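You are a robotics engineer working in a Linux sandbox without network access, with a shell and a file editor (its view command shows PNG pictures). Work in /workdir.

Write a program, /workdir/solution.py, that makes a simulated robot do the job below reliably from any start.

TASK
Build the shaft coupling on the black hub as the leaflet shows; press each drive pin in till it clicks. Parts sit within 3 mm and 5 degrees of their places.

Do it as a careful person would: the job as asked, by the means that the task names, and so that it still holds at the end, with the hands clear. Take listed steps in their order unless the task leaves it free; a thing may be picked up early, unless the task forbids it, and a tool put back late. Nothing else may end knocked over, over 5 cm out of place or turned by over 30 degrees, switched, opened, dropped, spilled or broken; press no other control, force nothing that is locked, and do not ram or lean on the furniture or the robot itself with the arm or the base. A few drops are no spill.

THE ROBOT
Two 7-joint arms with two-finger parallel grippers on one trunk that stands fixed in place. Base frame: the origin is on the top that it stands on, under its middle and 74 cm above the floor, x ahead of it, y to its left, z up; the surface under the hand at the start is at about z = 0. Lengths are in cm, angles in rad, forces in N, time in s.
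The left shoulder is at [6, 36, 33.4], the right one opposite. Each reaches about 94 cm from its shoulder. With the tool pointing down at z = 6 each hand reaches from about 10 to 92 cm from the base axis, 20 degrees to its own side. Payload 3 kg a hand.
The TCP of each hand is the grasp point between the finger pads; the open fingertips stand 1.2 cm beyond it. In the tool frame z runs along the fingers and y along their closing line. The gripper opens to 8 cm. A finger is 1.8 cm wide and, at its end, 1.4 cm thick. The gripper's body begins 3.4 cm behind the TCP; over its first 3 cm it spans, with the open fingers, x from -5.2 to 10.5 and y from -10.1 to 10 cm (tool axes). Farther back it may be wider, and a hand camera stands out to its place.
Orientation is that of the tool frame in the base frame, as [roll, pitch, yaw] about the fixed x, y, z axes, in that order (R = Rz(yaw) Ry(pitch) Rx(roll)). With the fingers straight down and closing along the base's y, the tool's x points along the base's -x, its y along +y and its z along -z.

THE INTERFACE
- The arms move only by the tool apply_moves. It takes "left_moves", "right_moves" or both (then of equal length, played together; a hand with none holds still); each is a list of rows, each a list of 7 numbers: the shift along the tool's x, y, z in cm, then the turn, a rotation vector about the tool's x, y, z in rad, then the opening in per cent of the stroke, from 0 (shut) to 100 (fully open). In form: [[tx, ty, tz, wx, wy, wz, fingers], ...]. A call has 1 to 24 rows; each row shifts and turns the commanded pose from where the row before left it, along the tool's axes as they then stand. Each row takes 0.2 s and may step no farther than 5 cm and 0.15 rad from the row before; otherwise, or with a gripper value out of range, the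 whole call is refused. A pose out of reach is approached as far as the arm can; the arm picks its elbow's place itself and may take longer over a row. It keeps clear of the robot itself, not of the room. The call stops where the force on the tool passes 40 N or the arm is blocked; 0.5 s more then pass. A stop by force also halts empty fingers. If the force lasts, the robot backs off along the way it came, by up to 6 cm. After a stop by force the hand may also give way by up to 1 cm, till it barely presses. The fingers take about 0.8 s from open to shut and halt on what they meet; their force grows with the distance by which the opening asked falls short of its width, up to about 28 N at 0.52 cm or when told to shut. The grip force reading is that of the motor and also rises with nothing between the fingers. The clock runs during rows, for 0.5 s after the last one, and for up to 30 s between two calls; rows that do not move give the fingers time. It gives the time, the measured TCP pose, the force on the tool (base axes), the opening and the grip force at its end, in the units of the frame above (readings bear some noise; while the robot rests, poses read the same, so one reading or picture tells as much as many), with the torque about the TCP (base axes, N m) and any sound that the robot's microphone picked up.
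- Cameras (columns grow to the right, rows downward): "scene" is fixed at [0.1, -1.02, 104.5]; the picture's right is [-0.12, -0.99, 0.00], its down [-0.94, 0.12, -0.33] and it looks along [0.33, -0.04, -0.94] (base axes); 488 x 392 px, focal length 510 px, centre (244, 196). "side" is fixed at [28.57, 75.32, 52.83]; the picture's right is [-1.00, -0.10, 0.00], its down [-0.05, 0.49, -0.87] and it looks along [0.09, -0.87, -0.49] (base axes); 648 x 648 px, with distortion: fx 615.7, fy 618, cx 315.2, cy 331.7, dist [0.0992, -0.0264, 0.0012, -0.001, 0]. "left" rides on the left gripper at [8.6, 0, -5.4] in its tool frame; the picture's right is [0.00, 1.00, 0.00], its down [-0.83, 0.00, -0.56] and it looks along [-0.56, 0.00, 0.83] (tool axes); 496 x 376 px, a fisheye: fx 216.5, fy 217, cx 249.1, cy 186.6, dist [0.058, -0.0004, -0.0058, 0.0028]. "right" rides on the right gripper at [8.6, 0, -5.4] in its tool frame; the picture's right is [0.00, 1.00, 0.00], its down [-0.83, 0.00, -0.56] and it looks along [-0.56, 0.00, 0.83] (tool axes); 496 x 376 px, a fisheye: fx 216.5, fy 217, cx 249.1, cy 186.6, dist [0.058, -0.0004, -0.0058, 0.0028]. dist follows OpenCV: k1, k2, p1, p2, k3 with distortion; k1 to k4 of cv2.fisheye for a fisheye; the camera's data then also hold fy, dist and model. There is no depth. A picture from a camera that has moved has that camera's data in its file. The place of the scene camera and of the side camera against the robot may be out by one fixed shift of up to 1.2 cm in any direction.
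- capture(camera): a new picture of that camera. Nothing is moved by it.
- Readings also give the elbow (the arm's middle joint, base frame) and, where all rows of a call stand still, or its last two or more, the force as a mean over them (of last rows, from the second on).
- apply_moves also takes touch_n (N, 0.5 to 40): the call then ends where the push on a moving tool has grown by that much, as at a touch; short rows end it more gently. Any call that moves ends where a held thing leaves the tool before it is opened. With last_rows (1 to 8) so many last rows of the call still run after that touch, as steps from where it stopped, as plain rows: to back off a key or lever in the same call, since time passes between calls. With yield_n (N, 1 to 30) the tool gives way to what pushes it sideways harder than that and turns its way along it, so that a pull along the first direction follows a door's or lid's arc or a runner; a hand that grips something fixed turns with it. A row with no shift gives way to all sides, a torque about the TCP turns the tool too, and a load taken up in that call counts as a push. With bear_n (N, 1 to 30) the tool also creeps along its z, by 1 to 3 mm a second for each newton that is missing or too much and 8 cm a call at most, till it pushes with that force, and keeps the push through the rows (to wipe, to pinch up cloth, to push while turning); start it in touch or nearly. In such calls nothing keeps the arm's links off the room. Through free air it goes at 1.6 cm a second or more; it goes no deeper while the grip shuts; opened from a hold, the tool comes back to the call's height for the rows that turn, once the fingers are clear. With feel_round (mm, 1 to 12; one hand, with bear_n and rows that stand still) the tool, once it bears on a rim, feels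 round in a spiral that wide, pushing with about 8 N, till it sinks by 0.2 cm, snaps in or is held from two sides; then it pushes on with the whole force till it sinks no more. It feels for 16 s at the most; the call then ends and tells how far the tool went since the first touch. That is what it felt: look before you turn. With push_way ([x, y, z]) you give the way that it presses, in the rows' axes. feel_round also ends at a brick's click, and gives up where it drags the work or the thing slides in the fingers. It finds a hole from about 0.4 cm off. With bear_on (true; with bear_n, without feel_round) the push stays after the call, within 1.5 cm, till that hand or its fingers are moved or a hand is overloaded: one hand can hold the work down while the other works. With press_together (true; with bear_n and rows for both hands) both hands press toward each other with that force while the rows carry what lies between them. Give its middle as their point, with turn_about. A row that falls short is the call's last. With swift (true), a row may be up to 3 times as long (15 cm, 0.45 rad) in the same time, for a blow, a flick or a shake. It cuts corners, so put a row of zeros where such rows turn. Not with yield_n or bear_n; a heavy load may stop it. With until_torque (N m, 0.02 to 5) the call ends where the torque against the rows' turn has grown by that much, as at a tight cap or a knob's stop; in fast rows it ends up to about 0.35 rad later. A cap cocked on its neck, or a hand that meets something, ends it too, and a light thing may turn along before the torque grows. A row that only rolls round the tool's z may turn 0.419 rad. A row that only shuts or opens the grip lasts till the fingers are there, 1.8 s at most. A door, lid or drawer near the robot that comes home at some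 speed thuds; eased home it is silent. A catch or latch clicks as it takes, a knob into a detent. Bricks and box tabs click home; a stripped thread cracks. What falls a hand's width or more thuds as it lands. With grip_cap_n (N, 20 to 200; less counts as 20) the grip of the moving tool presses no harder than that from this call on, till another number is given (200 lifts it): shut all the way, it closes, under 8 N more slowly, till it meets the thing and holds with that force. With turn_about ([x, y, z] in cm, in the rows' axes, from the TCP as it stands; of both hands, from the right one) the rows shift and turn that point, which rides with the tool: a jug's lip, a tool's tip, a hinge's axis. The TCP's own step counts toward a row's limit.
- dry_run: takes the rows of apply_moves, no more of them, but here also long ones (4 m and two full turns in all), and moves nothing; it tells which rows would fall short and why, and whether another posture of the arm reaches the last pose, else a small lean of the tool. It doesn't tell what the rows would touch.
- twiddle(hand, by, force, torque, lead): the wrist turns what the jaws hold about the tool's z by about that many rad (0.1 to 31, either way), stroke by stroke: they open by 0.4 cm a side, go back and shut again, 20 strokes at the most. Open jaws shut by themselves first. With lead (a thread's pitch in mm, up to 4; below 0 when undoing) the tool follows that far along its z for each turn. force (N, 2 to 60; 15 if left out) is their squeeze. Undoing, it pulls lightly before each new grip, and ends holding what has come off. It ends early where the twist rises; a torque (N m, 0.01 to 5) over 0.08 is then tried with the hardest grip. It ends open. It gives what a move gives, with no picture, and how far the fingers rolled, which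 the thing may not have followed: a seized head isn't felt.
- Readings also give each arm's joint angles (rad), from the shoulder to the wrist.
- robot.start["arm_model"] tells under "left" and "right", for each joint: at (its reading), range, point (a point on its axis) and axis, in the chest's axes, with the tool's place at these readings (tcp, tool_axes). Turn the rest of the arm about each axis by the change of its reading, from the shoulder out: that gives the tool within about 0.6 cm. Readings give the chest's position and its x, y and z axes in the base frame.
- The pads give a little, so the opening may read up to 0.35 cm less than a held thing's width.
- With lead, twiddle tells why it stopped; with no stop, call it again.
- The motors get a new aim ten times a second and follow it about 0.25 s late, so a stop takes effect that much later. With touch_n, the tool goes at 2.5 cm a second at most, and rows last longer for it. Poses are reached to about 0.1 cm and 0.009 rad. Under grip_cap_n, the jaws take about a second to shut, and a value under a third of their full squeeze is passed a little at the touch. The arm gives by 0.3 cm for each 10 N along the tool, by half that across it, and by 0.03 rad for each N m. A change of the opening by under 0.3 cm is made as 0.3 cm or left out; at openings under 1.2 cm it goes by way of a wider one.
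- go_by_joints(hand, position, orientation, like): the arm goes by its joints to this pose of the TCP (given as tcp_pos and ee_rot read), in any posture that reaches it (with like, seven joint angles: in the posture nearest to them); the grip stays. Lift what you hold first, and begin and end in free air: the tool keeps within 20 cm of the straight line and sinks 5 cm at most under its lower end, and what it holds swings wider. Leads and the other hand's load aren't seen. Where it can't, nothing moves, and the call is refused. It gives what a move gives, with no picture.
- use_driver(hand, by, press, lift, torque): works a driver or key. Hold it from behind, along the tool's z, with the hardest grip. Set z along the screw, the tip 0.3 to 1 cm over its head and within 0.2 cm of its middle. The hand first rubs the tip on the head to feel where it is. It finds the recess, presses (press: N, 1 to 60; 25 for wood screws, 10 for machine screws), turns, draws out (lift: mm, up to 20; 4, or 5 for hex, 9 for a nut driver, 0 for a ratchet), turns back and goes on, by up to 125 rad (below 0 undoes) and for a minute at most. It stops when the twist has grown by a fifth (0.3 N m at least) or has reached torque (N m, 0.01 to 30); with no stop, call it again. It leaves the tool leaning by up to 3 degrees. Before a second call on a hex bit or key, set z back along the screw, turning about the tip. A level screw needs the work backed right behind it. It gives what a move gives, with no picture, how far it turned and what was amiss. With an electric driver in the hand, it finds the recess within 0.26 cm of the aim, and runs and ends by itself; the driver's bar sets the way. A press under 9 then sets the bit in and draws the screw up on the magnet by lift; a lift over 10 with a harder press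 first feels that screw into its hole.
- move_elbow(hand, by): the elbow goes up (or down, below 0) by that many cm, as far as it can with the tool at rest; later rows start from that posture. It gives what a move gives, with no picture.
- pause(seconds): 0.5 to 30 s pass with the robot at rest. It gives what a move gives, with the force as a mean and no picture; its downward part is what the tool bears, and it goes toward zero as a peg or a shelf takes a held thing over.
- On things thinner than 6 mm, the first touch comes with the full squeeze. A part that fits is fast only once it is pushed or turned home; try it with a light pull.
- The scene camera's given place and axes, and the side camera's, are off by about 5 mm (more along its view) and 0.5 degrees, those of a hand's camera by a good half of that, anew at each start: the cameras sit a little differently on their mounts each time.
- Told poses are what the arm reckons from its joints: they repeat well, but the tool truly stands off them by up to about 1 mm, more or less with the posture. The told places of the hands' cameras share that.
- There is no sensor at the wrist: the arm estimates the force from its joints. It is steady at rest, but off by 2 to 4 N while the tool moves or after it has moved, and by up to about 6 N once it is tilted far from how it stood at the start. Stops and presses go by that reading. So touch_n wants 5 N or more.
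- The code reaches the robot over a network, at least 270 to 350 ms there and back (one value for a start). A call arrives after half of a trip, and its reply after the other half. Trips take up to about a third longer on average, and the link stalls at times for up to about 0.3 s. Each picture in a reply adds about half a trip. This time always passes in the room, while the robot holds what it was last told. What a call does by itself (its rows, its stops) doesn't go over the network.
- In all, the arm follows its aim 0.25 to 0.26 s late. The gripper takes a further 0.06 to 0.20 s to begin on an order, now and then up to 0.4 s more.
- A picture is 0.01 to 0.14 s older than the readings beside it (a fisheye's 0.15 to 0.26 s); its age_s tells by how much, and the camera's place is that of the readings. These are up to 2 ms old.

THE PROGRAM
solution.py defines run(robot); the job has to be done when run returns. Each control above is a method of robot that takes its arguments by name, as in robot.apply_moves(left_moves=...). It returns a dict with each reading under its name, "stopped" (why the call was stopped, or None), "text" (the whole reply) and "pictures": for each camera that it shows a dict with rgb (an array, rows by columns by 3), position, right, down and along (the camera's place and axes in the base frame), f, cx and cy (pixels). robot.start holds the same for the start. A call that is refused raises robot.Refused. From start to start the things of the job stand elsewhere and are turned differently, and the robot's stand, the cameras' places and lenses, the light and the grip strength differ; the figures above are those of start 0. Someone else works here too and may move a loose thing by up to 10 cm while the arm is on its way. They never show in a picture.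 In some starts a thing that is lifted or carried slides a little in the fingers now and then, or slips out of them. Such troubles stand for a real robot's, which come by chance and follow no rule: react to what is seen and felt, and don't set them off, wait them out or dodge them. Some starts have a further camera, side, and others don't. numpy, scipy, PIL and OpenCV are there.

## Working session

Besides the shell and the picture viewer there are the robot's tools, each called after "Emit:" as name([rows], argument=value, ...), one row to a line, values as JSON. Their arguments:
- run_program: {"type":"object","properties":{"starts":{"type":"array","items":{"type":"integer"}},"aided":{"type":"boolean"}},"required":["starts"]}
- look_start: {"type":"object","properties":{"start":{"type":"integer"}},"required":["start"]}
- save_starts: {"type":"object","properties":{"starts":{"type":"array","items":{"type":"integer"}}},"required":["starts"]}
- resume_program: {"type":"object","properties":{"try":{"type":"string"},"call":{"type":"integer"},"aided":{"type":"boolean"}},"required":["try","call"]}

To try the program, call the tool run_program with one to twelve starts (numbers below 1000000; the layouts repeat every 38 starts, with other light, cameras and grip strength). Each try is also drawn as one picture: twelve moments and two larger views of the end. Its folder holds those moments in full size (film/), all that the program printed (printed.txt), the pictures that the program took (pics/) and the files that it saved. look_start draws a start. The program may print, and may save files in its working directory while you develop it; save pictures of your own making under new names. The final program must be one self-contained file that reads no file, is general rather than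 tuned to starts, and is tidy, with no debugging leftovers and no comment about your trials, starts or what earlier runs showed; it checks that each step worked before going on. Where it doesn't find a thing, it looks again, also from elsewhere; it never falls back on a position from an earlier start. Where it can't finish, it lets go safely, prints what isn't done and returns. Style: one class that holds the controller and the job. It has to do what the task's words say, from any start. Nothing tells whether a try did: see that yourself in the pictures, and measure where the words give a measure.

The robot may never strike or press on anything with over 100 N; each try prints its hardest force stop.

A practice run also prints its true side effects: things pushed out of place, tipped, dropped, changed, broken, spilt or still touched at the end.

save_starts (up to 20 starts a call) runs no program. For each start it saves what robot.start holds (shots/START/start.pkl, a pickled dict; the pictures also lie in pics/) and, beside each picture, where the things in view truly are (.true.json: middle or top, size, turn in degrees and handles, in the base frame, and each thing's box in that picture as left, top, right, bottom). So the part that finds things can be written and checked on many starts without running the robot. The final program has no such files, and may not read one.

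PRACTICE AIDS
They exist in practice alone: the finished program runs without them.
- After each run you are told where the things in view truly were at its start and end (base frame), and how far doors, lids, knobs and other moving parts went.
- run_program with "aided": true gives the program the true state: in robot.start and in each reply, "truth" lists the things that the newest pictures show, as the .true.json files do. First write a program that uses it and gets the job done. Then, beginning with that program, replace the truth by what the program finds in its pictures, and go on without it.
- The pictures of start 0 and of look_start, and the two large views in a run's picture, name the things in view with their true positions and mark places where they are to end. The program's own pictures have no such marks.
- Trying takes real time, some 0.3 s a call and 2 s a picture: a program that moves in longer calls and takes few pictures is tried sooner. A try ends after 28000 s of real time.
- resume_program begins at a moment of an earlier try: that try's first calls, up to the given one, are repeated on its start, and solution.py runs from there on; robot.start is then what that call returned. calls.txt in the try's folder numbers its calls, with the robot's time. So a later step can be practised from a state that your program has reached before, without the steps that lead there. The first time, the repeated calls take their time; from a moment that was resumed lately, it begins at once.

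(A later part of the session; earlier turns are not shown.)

```bash
cd /workdir && cat src/a_head.py src/b_motion.py
```

```text
"""Builds the pin-and-buffer shaft coupling on the black hub. Lengths in cm, angles in rad.

The hand cameras find the parts. Rings are picked from above and threaded under force guard. A pin lies
flat, so one hand picks it up and gives it to the other, which takes its thick end and presses it home.
"""
from contextlib import suppress
from itertools import chain, product
from types import SimpleNamespace as Record

import cv2
import numpy as np
from scipy.ndimage import gaussian_filter
from scipy.optimize import least_squares
from scipy.spatial.transform import Rotation

OTHER = {"left": "right", "right": "left"}
UP = np.array([0.0, 0.0, 1.0])
SIXTH = np.pi / 3
AZIMUTHS = np.arange(24) * np.pi / 12

# The arm: upper arm, forearm and wrist-to-TCP offsets, each in its own link's axes.
UPPER_ARM, FOREARM, HAND = np.array([[8.25, 0, 31.6], [-8.25, 0, 38.4], [-8.8, 0, 20.7]])
LENS = np.array([8.6, 0, -5.4])
STROKE, TIP = 8.0, 1.2
SELF_GUARD = 10.3  # the robot keeps its hands this far from a shoulder's axis

# The parts. The "cover" is the silver driven hub. `seat` is the height of a part's underside once it is
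# fitted, `grip` that of the TCP over the underside, and `width` what the jaws close on.
FACE, BOLT_RADIUS, PIN_TOP = 3.8, 4.66, 6.85
PIN_SHANK, PIN_THIN, SPIGOT_TOP, BOSS_TOP, COVER_HOLE = 3.0, 0.5, 5.4, 4.6, 1.39
PARTS = {
    "hub": Record(radius=6.8, height=FACE, grip=5.45, width=2.4),
    "spacer": Record(radius=2.3, bore=1.22, height=0.9, seat=FACE, grip=1.4, width=4.6),
    "pin": Record(radius=0.7, height=4.5, seat=PIN_TOP - 4.5, grip=4.3, width=1.4),
    "collar": Record(radius=1.2, bore=0.74, height=0.8, seat=FACE, grip=1.4, width=2.4),
    "buffer": Record(radius=1.3, bore=0.73, height=2.0, seat=FACE + 0.8, grip=1.6, width=2.6),
    "cover": Record(radius=6.8, bore=1.25, height=1.75, seat=FACE + 0.9, grip=3.6, width=5.0),
}
PIN = PARTS["pin"]
COLOUR = {"spacer": "pale", "pin": "pale", "cover": "pale", "collar": "collar", "buffer": "buffer"}
HOLES, CENTRE = range(6), 6
STEPS = [("spacer", CENTRE), *product(("pin", "collar", "buffer"), HOLES), ("cover", CENTRE)]
TRIES, PATIENCE = 20, 1500  # the most tries and seconds for one step
FREE_HEIGHT, DRAG = 10.5, 6.0
TILTS = (0.0, 0.25, -0.25, 0.5, 0.65, -0.37, 0.8, -0.45, 0.88, 0.95, -0.6)
RACK_TOP, LEAFLET_TOP, LEAFLET_LEAN = 2.0, 27.0, 0.5
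SURVEY = [(45, -14), (48, -40), (28, -42), (20, -14), (20, 14), (45, 14), (48, 40), (28, 42)]
SEARCH = [(x, y * side) for side in (-1, 1) for x, y in ((34, 8), (14, 8), (2, 18), (24, 26), (44, 28), (62, 34),
                                                          (60, 54), (42, 56), (22, 56))]


def turn_y(a):
    c, s, o = np.cos(a), np.sin(a), np.zeros_like(a)
    return np.stack([c, o, s, o, o + 1, o, -s, o, c], -1).reshape(np.shape(a) + (3, 3))


def turn_z(a):
    c, s, o = np.cos(a), np.sin(a), np.zeros_like(a)
    return np.stack([c, -s, o, s, c, o, o, o, o + 1], -1).reshape(np.shape(a) + (3, 3))


def wrap(a, period=2 * np.pi):
    return (a + period / 2) % period - period / 2


def heading(a):
    return np.stack([np.cos(a), np.sin(a), np.zeros_like(a)], -1)


def at(xy, z=0.0):
    return np.array([xy[0], xy[1], z], float)


def apart(a, b):
    return float(np.hypot(a[0] - b[0], a[1] - b[1]))


def changed(record, **changes):
    return Record(**{**vars(record), **changes})


def downward(azimuth, tilt=0.0):
    """Tool axes with the fingers down and the camera toward azimuth; tilt raises the camera."""
    return turn_z(azimuth) @ np.diag([1.0, -1.0, -1.0]) @ turn_y(tilt)


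def azimuth_of(axes):
    return float(np.arctan2(axes[0, 1], -axes[1, 1]))


def way_out(axes):
    """The way in which a hand leaves the table: back along its fingers and upward."""
    return (UP - axes[:, 2]) / np.linalg.norm(UP - axes[:, 2])


def circle(centre, radius, count=32):
    outward = heading(np.arange(count) * 2 * np.pi / count)
    return centre + radius * outward, outward


def block(xy, top, radius=0.0, half=(0.0, 0.0), yaw=0.0, bottom=-9.0, lean=0.0):
    """An obstacle: an upright box with rounded corners, leaning along its own x."""
    return [xy[0], xy[1], yaw, half[0], half[1], radius, bottom, top, lean]


def hull(obstacle, spare):
    """Points around an upright block, so far outside it."""
    x, y, yaw, hx, hy, radius, bottom, top, _ = obstacle
    rim, outward = circle(np.zeros(3), radius + spare, 16)
    rim = at((x, y)) + (rim + np.sign(outward) * [hx, hy, 0]) @ turn_z(yaw).T
    return np.r_[rim + max(bottom, 0) * UP, rim + top * UP]


def gaps(balls, blocks):
    """For each set of balls (..., n, 4), the least distance to any of the blocks."""
    least = np.full(balls.shape[:-2], 99.0)
    low, high = balls[..., :3].reshape(-1, 3).min(0) - 12, balls[..., :3].reshape(-1, 3).max(0) + 12
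    for x, y, yaw, hx, hy, radius, bottom, top, lean in blocks:
        span = np.hypot(hx, hy) + radius + abs(lean) * top
        if not (low[0] - span < x < high[0] + span and low[1] - span < y < high[1] + span and low[2] < top):
            continue
        dx, dy, z = balls[..., 0] - x, balls[..., 1] - y, balls[..., 2]
        u = (np.abs(dx * np.cos(yaw) + dy * np.sin(yaw) - lean * z) - hx) / np.hypot(1, lean)
        v = np.abs(dy * np.cos(yaw) - dx * np.sin(yaw)) - hy
        side = np.hypot(np.maximum(u, 0), np.maximum(v, 0)) + np.minimum(np.maximum(u, v), 0) - radius
        over = np.maximum(z - top, bottom - z)
        gap = np.hypot(np.maximum(side, 0), np.maximum(over, 0)) + np.minimum(np.maximum(side, over), 0)
        least = np.minimum(least, (gap - balls[..., 3]).min(-1))
    return least


def placed(balls, position, axes):
    """Tool-frame balls (n, 4) in the base frame, for one pose or a stack of poses."""
    centres = np.asarray(position)[..., None, :] + balls[:, :3] @ np.swapaxes(axes, -1, -2)
    return np.concatenate([centres, np.broadcast_to(balls[:, 3:], centres.shape[:-1] + (1,))], -1)


def finger_balls(opening, sides=(-1, 1)):
    return np.array([[x, side * (opening / 2 + share * min(2.65, 1.4 + 0.35 * (TIP - z))), z, 0.0]
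                     for z in (TIP, 0.5, -0.3, -1.2, -2.3, -3.4) for x in (-0.9, 0, 0.9)
                     for share in (0, 0.33, 0.67, 1) for side in sides])


def load_balls(load):
    """Points on the outside of a held part, in the tool frame."""
    part = PARTS[load.kind]
    points = np.concatenate([circle(z * UP, part.radius, 8 + 4 * int(part.radius))[0] for z in (0, part.height)])
    return placed(np.c_[points, np.zeros(len(points))], load.base, load.axes)


TOP = block((0, 0), 0, half=(200, 200), bottom=-99)
BODY = np.array([[x, y, z, 1.0] for x, z in ((-1.3, -4.4), (1.3, -4.4), (-2.2, -7), (2.2, -7), (-2.2, -9), (2.2, -9))
                 for y in np.linspace(-9.3, 9.3, 13)]
                + [[-4.7, y, z, 0.6] for y in (-1.5, 0, 1.5) for z in (-4.9, -6.3, -7.7, -9)]
                + [[8.4, y, -6.9, 2.1] for y in (-0.8, 0.8)]
                + [[6, 0, -9, 2], [0, 0, -13, 5.5], [0, 0, -18, 5.5], [0, 0, -24, 5.5]])


def least_height(tilt):
    """How low the TCP of a tilted hand may come over the table."""
    return 0.17 - gaps(placed(np.r_[BODY, finger_balls(0.0)], np.zeros(3), downward(0.0, tilt)), [TOP])


class CouplingBuilder:
    """Drives the robot and does the job. A step that fails raises RuntimeError."""

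    def __init__(self, robot):
        self.robot = robot
        self.reading = robot.start
        self.clicked = False
        self.arms = {}
        for hand in OTHER:
            model = robot.start["arm_model"][hand]
            way = np.sign(model["axis"][0][2])
            low, high = np.array(model["range"]).T
            self.arms[hand] = Record(
                shoulder=np.array(model["point"][0]) + robot.start["chest position"], low=low, high=high,
                signs=np.array([way, 1, way, 1, way, 1, way]), aim=self.pose(hand), opening=STROKE, load=None,
                parked=False, bad_poses=[], lens_fix=np.zeros(6), table_colour=np.array([80.0, 98.0, 83.0]))
            self.arms[hand].resting = self.arm_blocks(hand, self.easiest(hand, *self.rest_pose(hand))[0], spare=2.0)
        self.parts = []
        self.hub = None
        self.stacks = [[] for _ in range(CENTRE + 1)]
        self.unchecked = None  # the hand and its load, from the moment that a part may have come off on the hub
        self.lost = None  # the kind and last place of a part that has fallen or does not lie as it should
        self.rack = []
        self.table = np.array([[-5.0, -48.0], [68.0, 48.0]])  # two corners; a cautious guess till it has been seen
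        self.leaflet = block((70, 0), LEAFLET_TOP, half=(20, 60))

    # ------------------------------------------------------------------ kinematics

    def pose(self, hand):
        axes = Rotation.from_euler("xyz", self.reading[hand + "_ee_rot"]).as_matrix()
        return np.array(self.reading[hand + "_tcp_pos"], float), axes

    def joints(self, hand):
        return np.array(self.reading[hand + "_joint angles"], float)

    def forward(self, hand, joints):
        """TCP, tool axes and balls along the links, for one posture or a stack of them."""
        arm = self.arms[hand]
        q = np.moveaxis(np.asarray(joints) * arm.signs, -1, 0)
        upper = turn_z(q[0]) @ turn_y(q[1]) @ turn_z(q[2])
        fore = upper @ turn_y(q[3])
        palm = fore @ turn_z(q[4]) @ turn_y(q[5])
        elbow = arm.shoulder + upper @ UPPER_ARM
        wrist = elbow + fore @ FOREARM
        centres = np.stack([(arm.shoulder + elbow) / 2] + [elbow + (wrist - elbow) * k / 4 for k in range(5)], -2)
        links = np.concatenate([centres, np.full(centres.shape[:-1] + (1,), 8.0)], -1)
        return wrist + palm @ HAND, palm @ turn_z(q[6]), links

    def postures(self, hand, position, axes):
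        """The postures that reach a pose, found by sweeping the last joint."""
        arm = self.arms[hand]
        q7 = np.linspace(arm.low[6], arm.high[6], 96) * arm.signs[6]
        palm = axes @ turn_z(-q7)
        reach = position - palm @ HAND - arm.shoulder
        a, b = np.linalg.norm(UPPER_ARM), np.linalg.norm(FOREARM)
        with np.errstate(invalid="ignore"):
            q4 = (np.arctan2(UPPER_ARM[0], UPPER_ARM[2]) - np.arctan2(FOREARM[0], FOREARM[2])
                  + np.arccos(((reach ** 2).sum(-1) - a * a - b * b) / (2 * a * b)))
            seen = turn_y(-q4) @ UPPER_ARM + FOREARM
            u, v, w = np.einsum("nij,ni->jn", palm, reach)
            spread = np.arccos(seen[:, 2] / np.hypot(u, w))
        found = []
        for flip in (1, -1):
            q6 = wrap(np.arctan2(-u, w) + flip * spread)
            q5 = wrap(np.arctan2(0, seen[:, 0]) - np.arctan2(v, u * np.cos(q6) + w * np.sin(q6)))
            upper = palm @ turn_y(-q6) @ turn_z(-q5) @ turn_y(-q4)
            for e in (1, -1):
                found.append(np.stack([np.arctan2(e * upper[:, 1, 2], e * upper[:, 0, 2]),
                                       e * np.arccos(np.clip(upper[:, 2, 2], -1, 1)),
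                                       np.arctan2(e * upper[:, 2, 1], -e * upper[:, 2, 0]), q4, q5, q6, q7], -1))
        found = np.concatenate(found) * arm.signs
        return found[((found > arm.low + 0.08) & (found < arm.high - 0.08)).all(1)]

    def easiest(self, hand, position, axes, near=None):
        """The least strained posture for a pose and its strain, or (None, inf)."""
        arm = self.arms[hand]
        q = self.postures(hand, position, axes)
        if not len(q):
            return None, np.inf
        slack = np.minimum(q - arm.low, arm.high - q)
        strain = q[:, 2] ** 2 + 0.5 * q[:, 4] ** 2 + (np.maximum(0, 0.6 - slack) ** 2) @ [8, 8, 8, 4, 8, 8, 8]
        best = (strain if near is None else strain + 5 * ((q - near) ** 2).sum(1)).argmin()
        return q[best], strain[best]

    # ------------------------------------------------------------------ obstacles

    def uprights(self):
        """The robot's mast and arm bases, the wall and the leaflet."""
        blocks = [block((0, 0), 8, 5.3), block((-2.5, 0), 12.3, half=(9.6, 2.8), bottom=9.5),
                  block((1.7, 0), 100, 2.5, lean=-0.17), block((self.table[1, 0] + 20, 0), 200, half=(20, 200)), self.leaflet]
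        for arm in self.arms.values():
            blocks.append(block(arm.shoulder - [6, 0, 0], 14, 9, half=(4.8, 0)))
            blocks.append(block(arm.shoulder, 42, 8))
        return blocks

    def fixtures(self):
        return self.uprights() + self.rack

    def site(self, index, hub=None):
        """Where one of the six holes, or the centre, of the hub lies."""
        hub = hub or self.hub
        return hub.xy + (index != CENTRE) * BOLT_RADIUS * heading(hub.yaw + index * SIXTH)[:2]

    def stack_blocks(self, stacks, hub=None):
        return [block(self.site(index, hub), PARTS[kind].seat + PARTS[kind].height, PARTS[kind].radius, bottom=FACE - 1)
                for index, stack in enumerate(stacks) for kind in stack]

    def part_blocks(self, part):
        shape = PARTS[part.kind]
        if part.kind == "pin":
            return [block(part.xy, 2 * PIN.radius, 0.2, (PIN.height / 2 - 0.2, PIN.radius - 0.2), part.yaw)]
        blocks = [block(part.xy, shape.height, shape.radius)]
        if part.kind in ("hub", "cover"):
            blocks.append(block(part.xy, SPIGOT_TOP if part.kind == "hub" else BOSS_TOP, shape.width / 2))
        return blocks

    def hub_blocks(self):
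        return self.part_blocks(self.hub) + self.stack_blocks(self.stacks) if self.hub else []

    def cover_blocks(self):
        return [b for part in self.parts if part.kind == "cover" for b in self.part_blocks(part)]

    def obstacles(self, without=None):
        blocks = self.fixtures() + ([] if without is self.hub else self.hub_blocks())
        return blocks + [b for part in self.parts if part is not without for b in self.part_blocks(part)]

    def arm_blocks(self, hand, joints, spare=0.0):
        """An arm as an obstacle for the other one."""
        position, axes, links = self.forward(hand, joints)
        balls = np.concatenate([links, placed(BODY[:-6:4], position, axes), placed(BODY[-5:], position, axes)])
        return ([block(self.arms[hand].shoulder, 42, 13.5 + spare, bottom=20)]
                + [block(b, b[2] + b[3], b[3], bottom=b[2] - b[3]) for b in balls + [0, 0, 0, spare]])

    def tool_balls(self, hand):
        arm = self.arms[hand]
        return np.concatenate([BODY, finger_balls(arm.opening)] + ([load_balls(arm.load)] if arm.load else []))

    def costs(self, hand, positions, axes, fingers, blocks, approach=6.0, room=0.5):
        """How awkward it is to come along the fingers into each of the poses; inf where it cannot be done."""
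        way = [positions - back * axes[:, :, 2] for back in np.arange(0, approach + 1, 2.0)]
        other = self.arms[OTHER[hand]].resting
        guarded = [block(arm.shoulder, 42, SELF_GUARD) for arm in self.arms.values()] + other
        finger_gap = np.min([gaps(placed(fingers, point, axes), blocks) for point in way[:3]], 0)
        body_gap = np.min([gaps(placed(BODY, point, axes), blocks + guarded) for point in way[::2]], 0)
        body_gap = np.minimum(body_gap, 0.35 + gaps(placed(BODY, positions, axes), [TOP]))
        possible = (finger_gap > 0.12) & (body_gap > room)
        for position, turned in self.arms[hand].bad_poses:
            possible &= (np.linalg.norm(positions - position, axis=1) > 7) | (np.abs(axes - turned).max((1, 2)) > 0.2)
        costs = np.where(possible, 3 * np.maximum(0, 1 - finger_gap) + np.maximum(0, 2 - body_gap), np.inf)
        for points in way[::3]:
            for k in np.flatnonzero(np.isfinite(costs)):
                q, strain = self.easiest(hand, points[k], axes[k])
                natural = q is not None and q[2] ** 2 + 0.5 * q[4] ** 2 < 1.5
                clear = natural and gaps(self.forward(hand, q)[2][2:], self.fixtures() + other) > 2 * room - 0.7
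                costs[k] += strain / len(way[::3]) if clear else np.inf
        return costs

    # ------------------------------------------------------------------ motion

    def holds(self, hand, least=0.4, most=STROKE):
        """Whether the jaws bear on something. Rubber makes them flutter, so a bad reading is repeated."""
        for _ in range(3):
            if least < self.reading[hand + "_width"] < most and self.reading[hand + "_grip_force"] > 3:
                return True
            self.reading = self.robot.pause(seconds=0.7)
        return False

    def take_reply(self, hand, reply, may_fall_short=False):
        """Keeps the readings; tells whether the hand got where it was sent."""
        arm = self.arms[hand]
        self.reading = reply
        self.clicked |= any(sound in reply["text"] for sound in ("snap", "click"))
        arm.parked = False
        goal, short = arm.aim, "out of reach" in reply["text"]
        if short or reply["stopped"]:
            arm.aim = self.pose(hand)
        if arm.load and not self.holds(hand):
            self.lost, arm.load = Record(kind=arm.load.kind, xy=self.pose(hand)[0][:2]), None
            raise RuntimeError(f"the {self.lost.kind} slipped out of the {hand} hand")
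        if short and not may_fall_short:
            arm.bad_poses.append(goal)
            raise RuntimeError(f"the {hand} arm falls short of its goal")
        return not (short or reply["stopped"])

    def move(self, hand, position=None, axes=None, step=4.0, rest=0, may_fall_short=False, **options):
        """Straight line to a pose; tells whether it ran through."""
        arm = self.arms[hand]
        start, turned = arm.aim
        position = start if position is None else np.asarray(position, float)
        axes = turned if axes is None else axes
        turn = Rotation.from_matrix(turned.T @ axes).as_rotvec()
        count = int(np.ceil(max(np.linalg.norm(position - start) / step, np.linalg.norm(turn) / 0.12, 1e-6)))
        fingers = 100 * arm.opening / STROKE
        rows = []
        for _ in range(count):
            rows.append([*(turned.T @ (position - start) / count).tolist(), *(turn / count).tolist(), fingers])
            turned = turned @ Rotation.from_rotvec(turn / count).as_matrix()
        rows += [[0, 0, 0, 0, 0, 0, fingers]] * rest
        arm.aim = position, axes
        for first in range(0, len(rows), 24):
            reply = self.robot.apply_moves(**{hand + "_moves": rows[first:first + 24]}, **options)
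            if not self.take_reply(hand, reply, may_fall_short):
                return False
        if "bear_n" in options:
            arm.aim = self.pose(hand)
        return True

    def withdraw(self, hand, z=FREE_HEIGHT):
        """Back along the fingers up to a height, and straight up from where the arm can go no farther that way."""
        for back in (-self.arms[hand].aim[1][:, 2], UP):
            position = self.arms[hand].aim[0]
            if position[2] < z - 0.1 and back[2] > 0.5:
                self.move(hand, position + back * (z - position[2]) / back[2], step=2.5, may_fall_short=True)
                if self.reading["stopped"]:
                    raise RuntimeError(f"the {hand} hand is caught on something")

    def set_fingers(self, hand, opening, **options):
        self.arms[hand].opening = float(np.clip(opening, 0, STROKE))
        self.move(hand, **options)
        return self.reading[hand + "_width"]

    def way_is_clear(self, hand, postures, blocks, room):
        """Whether a way by the joints keeps so much room; less will do near ends that have less."""
        path = np.concatenate([np.linspace(a, b, int(np.abs(b - a).max() / 0.03) + 3)
                               for a, b in zip(postures, postures[1:])])
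        position, axes, links = self.forward(hand, path)
        from_start, from_goal = (np.linalg.norm(position - position[k], axis=1) for k in (0, -1))
        for balls in (placed(self.tool_balls(hand), position, axes), links[:, 2:]):
            gap = gaps(balls, blocks)
            near_ends = np.minimum(gap[0] + room / 20 * from_start, gap[-1] + room / 20 * from_goal) - 0.3
            if (gap < np.minimum(room, near_ends)).any():
                return False
        return True

    def follow(self, hand, start, goal):
        """One leg by the joints. A leg that the robot refuses is halved, or if short, made in a straight line."""
        position, axes, _ = self.forward(hand, goal)
        try:
            reply = self.robot.go_by_joints(hand=hand, position=position.tolist(), like=goal.tolist(),
                                            orientation=Rotation.from_matrix(axes).as_euler("xyz").tolist())
        except self.robot.Refused:
            if np.abs(goal - start).max() > 0.6 or np.linalg.norm(position - self.pose(hand)[0]) > 14:
                return self.follow(hand, start, (start + goal) / 2) and self.follow(hand, (start + goal) / 2, goal)
            return self.move(hand, position, axes, step=2.5, may_fall_short=True)
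        self.arms[hand].aim = position, axes
        return self.take_reply(hand, reply, may_fall_short=True)

    def route(self, hand, position, axes):
        """Postures that lead through free air to a pose, over higher points if need be; None if there is no way."""
        start, here = self.joints(hand), self.pose(hand)
        goal, _ = self.easiest(hand, position, axes)
        blocks = self.obstacles() + self.arm_blocks(OTHER[hand], self.joints(OTHER[hand])) + [TOP]
        high_point, _ = self.easiest(hand, self.open_air(hand), downward(np.pi))
        low_ways = (0, 0, False), (0, 6, False), (6, 0, False), (6, 6, False)
        high_ways = (0, 14, False), (14, 0, False), (14, 14, False), (0, 0, True), (14, 14, True), (25, 25, True)
        ways = [*product((3.0, 1.5), low_ways), *product((3.0, 1.5), high_ways), *product([0.6], low_ways + high_ways)]
        for room, (out_here, out_there, detour) in ways * (goal is not None):
            route = [start]
            if out_here:
                route.append(self.easiest(hand, here[0] + out_here * way_out(here[1]), here[1], start)[0])
            if detour:
                route.append(high_point)
            if out_there:
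                route.append(self.easiest(hand, position + out_there * way_out(axes), axes, goal)[0])
            route = [q for q in route if q is not None] + [goal]
            if self.way_is_clear(hand, route, blocks, room):
                return route
        return None

    def travel(self, hand, position, axes, alone=True):
        """Goes to a pose, by default after the other arm has made way."""
        if alone:
            self.park(OTHER[hand])
        route = self.route(hand, position, axes)
        if not route or not all(self.follow(hand, *leg) for leg in zip(route, route[1:])):
            self.arms[hand].bad_poses.append((position, axes))
            raise RuntimeError(f"the {hand} arm does not get to {np.round(position)}")

    def open_air(self, hand):
        return at((40, self.arms[hand].shoulder[1] / 2), 30)

    def back_out(self, hand):
        """Creeps toward the open air under force guard for as long as the arm is too hemmed in to travel."""
        for _ in range(3):
            position = self.arms[hand].aim[0]
            way = self.open_air(hand) - position
            if self.arms[hand].parked or np.linalg.norm(way) < 8 or self.route(hand, *self.rest_pose(hand)):
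                return
            self.move(hand, position + 8 * way / np.linalg.norm(way), step=0.5, touch_n=10.0, may_fall_short=True)

    def rest_pose(self, hand):
        side = np.sign(self.arms[hand].shoulder[1])
        return at(self.arms[hand].shoulder + [32, 22 * side, 0], 44), downward(np.pi + 0.5 * side)

    def park(self, hand):
        if not self.arms[hand].parked:
            self.travel(hand, *self.rest_pose(hand), alone=False)
            self.arms[hand].parked = True
```

```bash
cd /workdir && cat src/f_handle.py src/g_job.py
```

```text
    # ------------------------------------------------------------------ handling

    def lower(self, hand, position, slow_for, axes=None, force=10.0, step=0.18, **options):
        """Along the fingers to a position under force guard, slowly at the end; tells whether it got there untouched."""
        axes = self.arms[hand].aim[1] if axes is None else axes
        return (self.move(hand, position - slow_for * axes[:, 2], axes, step=0.5, touch_n=10.0, **options)
                and self.move(hand, position, step=step, touch_n=force, **options))

    def close_on(self, hand, kind, width):
        """Grips a part; only lightly if it is of rubber, or a pin that could shoot out from between its ends."""
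        lightly = kind == "buffer" or width == PIN.height
        if lightly:
            self.set_fingers(hand, width + 0.15, rest=1)
        self.set_fingers(hand, width - 0.5 if lightly else 0, rest=1)
        if self.reading["stopped"]:
            self.move(hand, rest=4)
        if not self.holds(hand, width - min(0.6, width / 4), width + 0.2):
            self.release(hand, width + 1.0)
            raise RuntimeError(f"the {hand} hand has not got hold of the {kind}")

    def release(self, hand, opening):
        self.arms[hand].load = None
        self.set_fingers(hand, opening, rest=2)

    def grip(self, part, grasp):
        """From above a part down around it and shut."""
        hand = grasp.hand
        position, axes = self.grasp_pose(part, grasp)
        self.arms[hand].opening = grasp.opening
        arrived = self.lower(hand, position, 0.5, axes=axes, step=0.25, may_fall_short=True)
        if not arrived and np.linalg.norm(self.pose(hand)[0] - position) > 0.4:
            self.arms[hand].bad_poses.append((position, axes))
            raise RuntimeError(f"the fingers do not get down beside the {part.kind}")
        self.close_on(hand, part.kind, grasp.width)

    def pick(self, part, grasp):
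        """Checks from two places that a part lies still, grips it and lifts it. False if it lay otherwise."""
        hand, yaw, tilt = grasp.hand, part.yaw, max(grasp.tilt, 0)
        first = self.look_at([hand], at(part.xy, 0.8), 13 + 2 * PARTS[part.kind].radius + 6 * tilt, tilt, yaw + grasp.turn)
        self.note(first)
        if not self.knows(part) or abs(wrap(part.yaw - yaw)) > 1 or np.isinf(self.grasp_costs(hand, part, [grasp])[0]):
            return False
        position, axes = self.grasp_pose(part, grasp)
        self.set_fingers(hand, grasp.opening)
        self.travel(hand, position - 5.5 * axes[:, 2], axes)
        if grasp.tilt > -0.3:
            second = self.look(hand)
            again = self.measure([second], part)
            if again.fit < 0.3 or apart(again.xy, part.xy) > 0.4:
                self.count_as_lost(part)
                return False
            vars(part).update(vars(self.measure([first, second], part)))
            if abs(wrap(part.yaw - yaw)) > 1:
                return False
        self.count_as_lost(part)
        self.grip(part, grasp)
        position, axes = self.pose(hand)
        base, turned = at(part.xy), turn_z(part.yaw)
        base -= axes[:, 1] * (axes[:, 1] @ (base - position))
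        if part.kind == "pin":
            base, turned = base + turned @ [PIN.height / 2, 0, PIN.radius], turned @ turn_y(-np.pi / 2)
        self.arms[hand].load = Record(kind=part.kind, base=axes.T @ (base - position), axes=axes.T @ turned, grasp=grasp)
        self.lost = None
        self.withdraw(hand)
        return True

    def put_down(self, hand, wanted=lambda part: True, keep_out=()):
        """Lays what a hand holds on a free spot, if possible one that is as wanted."""
        load = self.arms[hand].load
        grasp = changed(load.grasp, opening=load.grasp.width + 1.0, room=0.5)
        for attempt in range(3):
            part = Record(kind=load.kind, range=99.0)
            choice = None
            for xy in self.free_spots(part, keep_out)[:60:3]:
                turns = AZIMUTHS[::2]
                laid = [changed(part, xy=xy, yaw=yaw) for yaw in turns]
                positions, axes = map(np.array, zip(*(self.grasp_pose(p, grasp) for p in laid)))
                costs = self.costs(hand, positions, axes, finger_balls(grasp.opening), self.obstacles())
                options = [laid[k] for k in np.argsort(costs) if np.isfinite(costs[k])]
                good = next((p for p in options if wanted(p)), None)
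                choice = good or choice or next(iter(options), None)
                if good:
                    break
            if choice is None:
                break
            self.note(self.look_at([hand], at(choice.xy), 18, 0.6 * grasp.tilt, choice.yaw + grasp.turn))
            if np.isfinite(self.grasp_costs(hand, choice, [grasp])[0]) and gaps(
                    np.r_[choice.xy, 0.5, self.span(choice)][None], self.obstacles()) > 1.0:
                position, axes = self.grasp_pose(choice, grasp)
                self.travel(hand, position - 6 * axes[:, 2], axes)
                self.lower(hand, position - 0.05 * UP, 1.2, force=7.0)
                self.release(hand, grasp.opening)
                self.withdraw(hand)
                self.parts.append(choice)
                return
        raise RuntimeError(f"there is no free spot for the {load.kind}")

    def hand_over(self, giver):
        """The other hand takes the pin by its thick end, so that it points along the fingers."""
        taker = OTHER[giver]
        side = np.sign(self.arms[giver].shoulder[1])
        position, axes = at((42, -15 * side), 18), downward(side * (np.pi / 2 + 0.1), -0.35)
        load = self.arms[giver].load
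        taking = axes @ np.array([[0, 0, 1], [0, -1, 0], [1, 0, 0]])
        thick_end = position + axes @ (load.base - [PIN.height, 0, 0])
        grip = thick_end + (PIN.height - PIN.grip) * taking[:, 2]
        self.travel(giver, position, axes)
        self.travel(taker, grip - 7 * taking[:, 2], taking, alone=False)
        try:
            self.arms[taker].opening = PIN.width + 1.5
            if not self.move(taker, grip, step=0.45, touch_n=10.0):
                raise RuntimeError("the taking hand bumped against the pin")
            self.close_on(taker, "pin", PIN.width)
            self.release(giver, PIN.width + 1.5)
            slanted = Record(hand=taker, turn=0.0, tilt=1.0, width=PIN.width, offset=np.array([-1.4, 0, 2.8]))
            self.arms[taker].load = Record(kind="pin", base=PIN.grip * UP, axes=downward(0.0), grasp=slanted)
        finally:
            leaving = giver if self.arms[taker].load else taker
            self.move(leaving, self.arms[leaving].aim[0] - 9 * self.arms[leaving].aim[1][:, 2], step=2.5)
        return taker

    def thread(self, hand, kind, home):
        """Brings a held part down into its place, feeling for the way in where it meets a rim."""
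        def short():
            return self.pose(hand)[0][2] - home[2]

        entry = {"spacer": SPIGOT_TOP, "pin": FACE}.get(kind, PIN_TOP) - PARTS[kind].seat
        if self.lower(hand, home + (entry - 0.8) * UP, 1.3, force=6.0, step=0.1) and kind != "pin":
            self.move(hand, home - 0.1 * UP, step=0.2, touch_n=8.0)
        self.robot.note("SHORT", kind, self.clicked, np.round(self.pose(hand)[0] - home, 2))
        for _ in range(2):
            if short() > (0.85 if kind == "pin" else 0.25):
                self.move(hand, rest=4, bear_n=12.0, feel_round=4.0)
        if short() > entry - 0.5:
            raise RuntimeError(f"the {kind} does not find its way in")
        if kind == "pin" and not self.clicked:
            self.move(hand, at(self.arms[hand].aim[0], home[2] - 0.9), step=0.13, touch_n=28.0)

    def press(self, hand, kind, xy):
        """Presses a part on the hub down with the fingertips; tells how far it then stands proud."""
        shape = PARTS[kind]
        top = at(xy, shape.seat + (BOSS_TOP if kind == "cover" else shape.height) + TIP)
        self.withdraw(hand, max(FREE_HEIGHT, top[2] + 2.5))
        self.set_fingers(hand, 0 if kind == "pin" else 2 * shape.bore + 0.45)
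        depth, force = (2.0, 38.0) if kind == "pin" else (1.2, 14.0)
        self.lower(hand, top - depth * UP, depth + 0.8, force=force, step=0.15)
        proud = self.pose(hand)[0][2] - top[2]
        self.robot.note("PRESS", kind, self.clicked, round(proud, 2))
        self.withdraw(hand, max(FREE_HEIGHT, top[2] + proud + 1.5))
        return proud

    def seat(self, hand, index):
        """Puts what a hand holds in its place on the hub."""
        load = self.arms[hand].load
        kind, shape = load.kind, PARTS[load.kind]
        turns = np.arange(6) * SIXTH + load.grasp.turn if kind == "cover" else AZIMUTHS
        cost, azimuth = self.best_seat(hand, kind, index, turns)
        if np.isinf(cost):
            raise RuntimeError(f"the {hand} hand cannot reach the {kind}'s place")
        turn = azimuth - self.hub.yaw
        view = self.look_at_hub(hand, azimuth, *((17, 0.0, 0.0) if kind == "cover" else ()))
        if kind == "cover":
            shift, twist, fit = self.measure_load(view)
            self.robot.note("INHAND", kind, np.round(load.base, 2), np.round(load.axes @ shift, 2), round(twist, 3), round(fit, 2))
            load.base, turn = load.base + load.axes @ shift, turn - twist
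        axes = downward(self.hub.yaw + turn)
        home = at(self.site(index), shape.seat) - axes @ load.base
        self.unchecked = Record(hand=hand, load=load, turn=turn)
        self.travel(hand, home + (PIN_TOP + 1.5 - shape.seat) * UP, axes)
        self.clicked = False
        self.thread(hand, kind, home)
        self.release(hand, shape.width + 0.6)
        self.check_seat(index)

    def check_seat(self, index):
        """Makes sure of the part under the hand by its click or by touch. One that stays proud is taken off again."""
        hand, load = self.unchecked.hand, self.unchecked.load
        kind, shape = load.kind, PARTS[load.kind]
        position, axes = self.pose(hand)
        xy = self.site(index) + axes[:2, 1] * (axes[:2, 1] @ (position[:2] - self.site(index)))
        proud = 0.0 if kind == "pin" and self.clicked else self.press(hand, kind, xy)
        self.robot.note("SHOWS", kind, index, self.clicked, round(proud, 2), self.robot.fitted(kind, self.site(index)))
        if (self.clicked or abs(proud) < 0.15) if kind == "pin" else abs(proud) < 0.4:
            self.stacks[index].append(kind)
        elif proud > 0:
            self.set_fingers(hand, shape.width + 1.2)
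            self.lower(hand, at(xy, shape.seat + shape.grip + proud - 0.1), 0.5)
            self.close_on(hand, kind, shape.width)
            self.arms[hand].load = load
            self.withdraw(hand, PIN_TOP + 1.5 + shape.grip)
            raise RuntimeError(f"the {kind} does not go home")
        self.unchecked = None
        self.withdraw(hand)

    def check_again(self, index):
        """Comes back to a place on the hub after trouble there, to feel whether the part has stayed."""
        hand, shape = self.unchecked.hand, PARTS[self.unchecked.load.kind]
        self.look_at_hub(hand, self.hub.yaw + self.unchecked.turn, 18)
        self.travel(hand, at(self.site(index), PIN_TOP + 2.5 + shape.grip), downward(self.hub.yaw + self.unchecked.turn))
        self.clicked = False
        self.check_seat(index)

    # ------------------------------------------------------------------ the job

    def loose(self, kind):
        """The loose parts of a kind, those near the hub first."""
        return sorted((part for part in self.parts if part.kind == kind), key=lambda part: apart(part.xy, self.hub.xy))

    def search(self, kind):
        """Looks all over the table for a part, first lying as it should and then anyhow. At last it shifts the cover."""
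        for spots, height in ((SURVEY, 40), ([self.hub.xy] + SEARCH, 32)):
            views = self.sweep(spots, height, lambda: self.loose(kind))
            if self.loose(kind) or self.rescue(kind, views):
                return
        if self.loose("cover"):
            self.set_aside(self.loose("cover"))
        raise RuntimeError(f"no {kind} is to be seen")

    def set_aside(self, parts, wanted=lambda part: True, keep_out=()):
        """One try at laying the first of the parts that a hand can get at on a free spot, or else one in the way."""
        for part in chain(parts, chain.from_iterable(map(self.blockers, parts))):
            grasp = self.any_grasp(part)
            if grasp:
                if self.pick(part, grasp):
                    self.put_down(grasp.hand, wanted, keep_out)
                return
        part = parts[0]
        self.note(self.look_at(OTHER, at(part.xy), 18))
        if self.knows(part) and not self.any_grasp(part):
            self.drag(part, 2 * PIN.radius if part.kind == "pin" else PARTS[part.kind].height)

    def place_hub(self):
        """One try at bringing the hub where the hands reach all of it; tells whether it is there."""
        goal = self.hub_place()
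        if apart(goal, self.hub.xy) < 1:
            return True
        way = [block(xy, FACE, PARTS["hub"].radius + 1.5) for xy in np.linspace(self.hub.xy, goal, 5)]
        in_the_way = [part for part in self.parts if gaps(np.r_[part.xy, 1, self.span(part)][None], way) < 0]
        if in_the_way:
            self.set_aside(in_the_way, keep_out=[block(goal, FACE, 11)] + way)
            return False
        grasp = self.any_grasp(self.hub, self.obstacles(self.hub) + self.part_blocks(self.hub)[:1])
        if not grasp:
            return True
        hand = grasp.hand
        self.look_at_hub(hand, self.hub.yaw + grasp.turn, tilt=grasp.tilt)
        position, axes = self.grasp_pose(self.hub, grasp)
        self.travel(hand, position - 5.5 * axes[:, 2], axes)
        self.grip(self.hub, grasp)
        position, by = self.arms[hand].aim[0], at(goal - self.hub.xy)
        try:
            for waypoint in (position + 0.6 * UP, position + 0.6 * UP + by):
                self.move(hand, waypoint, step=0.4)
            self.move(hand, position + by, step=0.2, touch_n=10.0)
        finally:
            self.hub.xy = self.hub.xy + (self.pose(hand)[0] - position)[:2]
            self.release(hand, grasp.opening)
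        self.withdraw(hand)
        for hand in OTHER:
            self.calibrate(hand)
        return False

    def make_room(self):
        """One try at laying aside a part that the pins on the hub would hem in; tells whether there is none."""
        built = self.fixtures() + self.part_blocks(self.hub) + self.stack_blocks([["pin"] for _ in HOLES])
        hemmed = [part for part in self.parts if not self.any_grasp(part, built, [1]) and self.any_grasp(part)]
        if hemmed:
            self.set_aside(hemmed)
        return not hemmed

    def fetch(self, kind, index):
        """Brings a part to its place. One that lies badly for that is only laid better."""
        seat_costs = {hand: self.best_seat(hand, kind, index)[0] for hand in OTHER}
        if np.isinf(min(seat_costs.values())):
            raise RuntimeError(f"no hand reaches the {kind}'s place")
        parts = self.loose(kind)
        for part in parts:
            grasp = self.direct_grasp(part, seat_costs)
            if grasp:
                if self.pick(part, grasp):
                    self.seat(self.hand_over(grasp.hand) if kind == "pin" else grasp.hand, index)
                return
        self.set_aside(parts, lambda laid: self.direct_grasp(laid, seat_costs))

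    def fit(self, kind, index):
        """One try at fitting a part; tells whether it is fitted."""
        if self.unchecked:
            self.check_again(index)
        elif self.lost:
            self.find_lost()
        elif self.loose(kind):
            self.fetch(kind, index)
        else:
            self.search(kind)
        return kind in self.stacks[index]

    def clear_hands(self):
        """Brings both hands into free air, empty."""
        for hand, arm in self.arms.items():
            if not arm.load and self.reading[hand + "_grip_force"] > 3 and self.reading[hand + "_width"] > 0.3:
                self.release(hand, self.reading[hand + "_width"] + 1.2)
            self.withdraw(hand)
        for hand, arm in self.arms.items():
            self.back_out(hand)
            if arm.load:
                self.put_down(hand)

    def persist(self, step, *arguments):
        """Tries a step till it tells that it is done."""
        deadline = self.reading["time_s"] + PATIENCE
        for attempt in range(TRIES):
            if self.reading["time_s"] > deadline:
                break
            if attempt % (TRIES // 2) == 0:
                for arm in self.arms.values():
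                    arm.bad_poses = []
            try:
                self.clear_hands()
                if step(*arguments):
                    return
            except (RuntimeError, self.robot.Refused) as trouble:
                print(f"Trouble: {trouble}")
                self.robot.note("TROUBLE", trouble)
        raise RuntimeError(f"{step.__name__} fails time after time")

    def stand_down(self):
        """Leaves both hands empty and clear of the work, as far as that can be done."""
        for step, *arguments in ((self.clear_hands,), *product((self.let_go, self.park), OTHER)):
            try:
                step(*arguments)
            except (RuntimeError, self.robot.Refused) as trouble:
                print(f"Trouble: {trouble}")

    def let_go(self, hand):
        """Sets a part that is still held down on whatever lies below."""
        load = self.arms[hand].load
        if load:
            self.move(hand, at(self.pose(hand)[0]), step=0.3, touch_n=7.0, may_fall_short=True)
            self.release(hand, load.grasp.width + 1.0)
            self.withdraw(hand, self.pose(hand)[0][2] + 8)

    def build(self):
        try:
            for step in (self.survey, self.place_hub, self.make_room):
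                self.persist(step)
            for kind, index in STEPS:
                self.persist(self.fit, kind, index)
        except RuntimeError as trouble:
            print(f"Giving up: {trouble}")
        self.stand_down()
        missing = [kind for kind, index in STEPS if kind not in self.stacks[index]]
        print("Not fitted: " + ", ".join(missing) if missing else "The coupling is built.")
```

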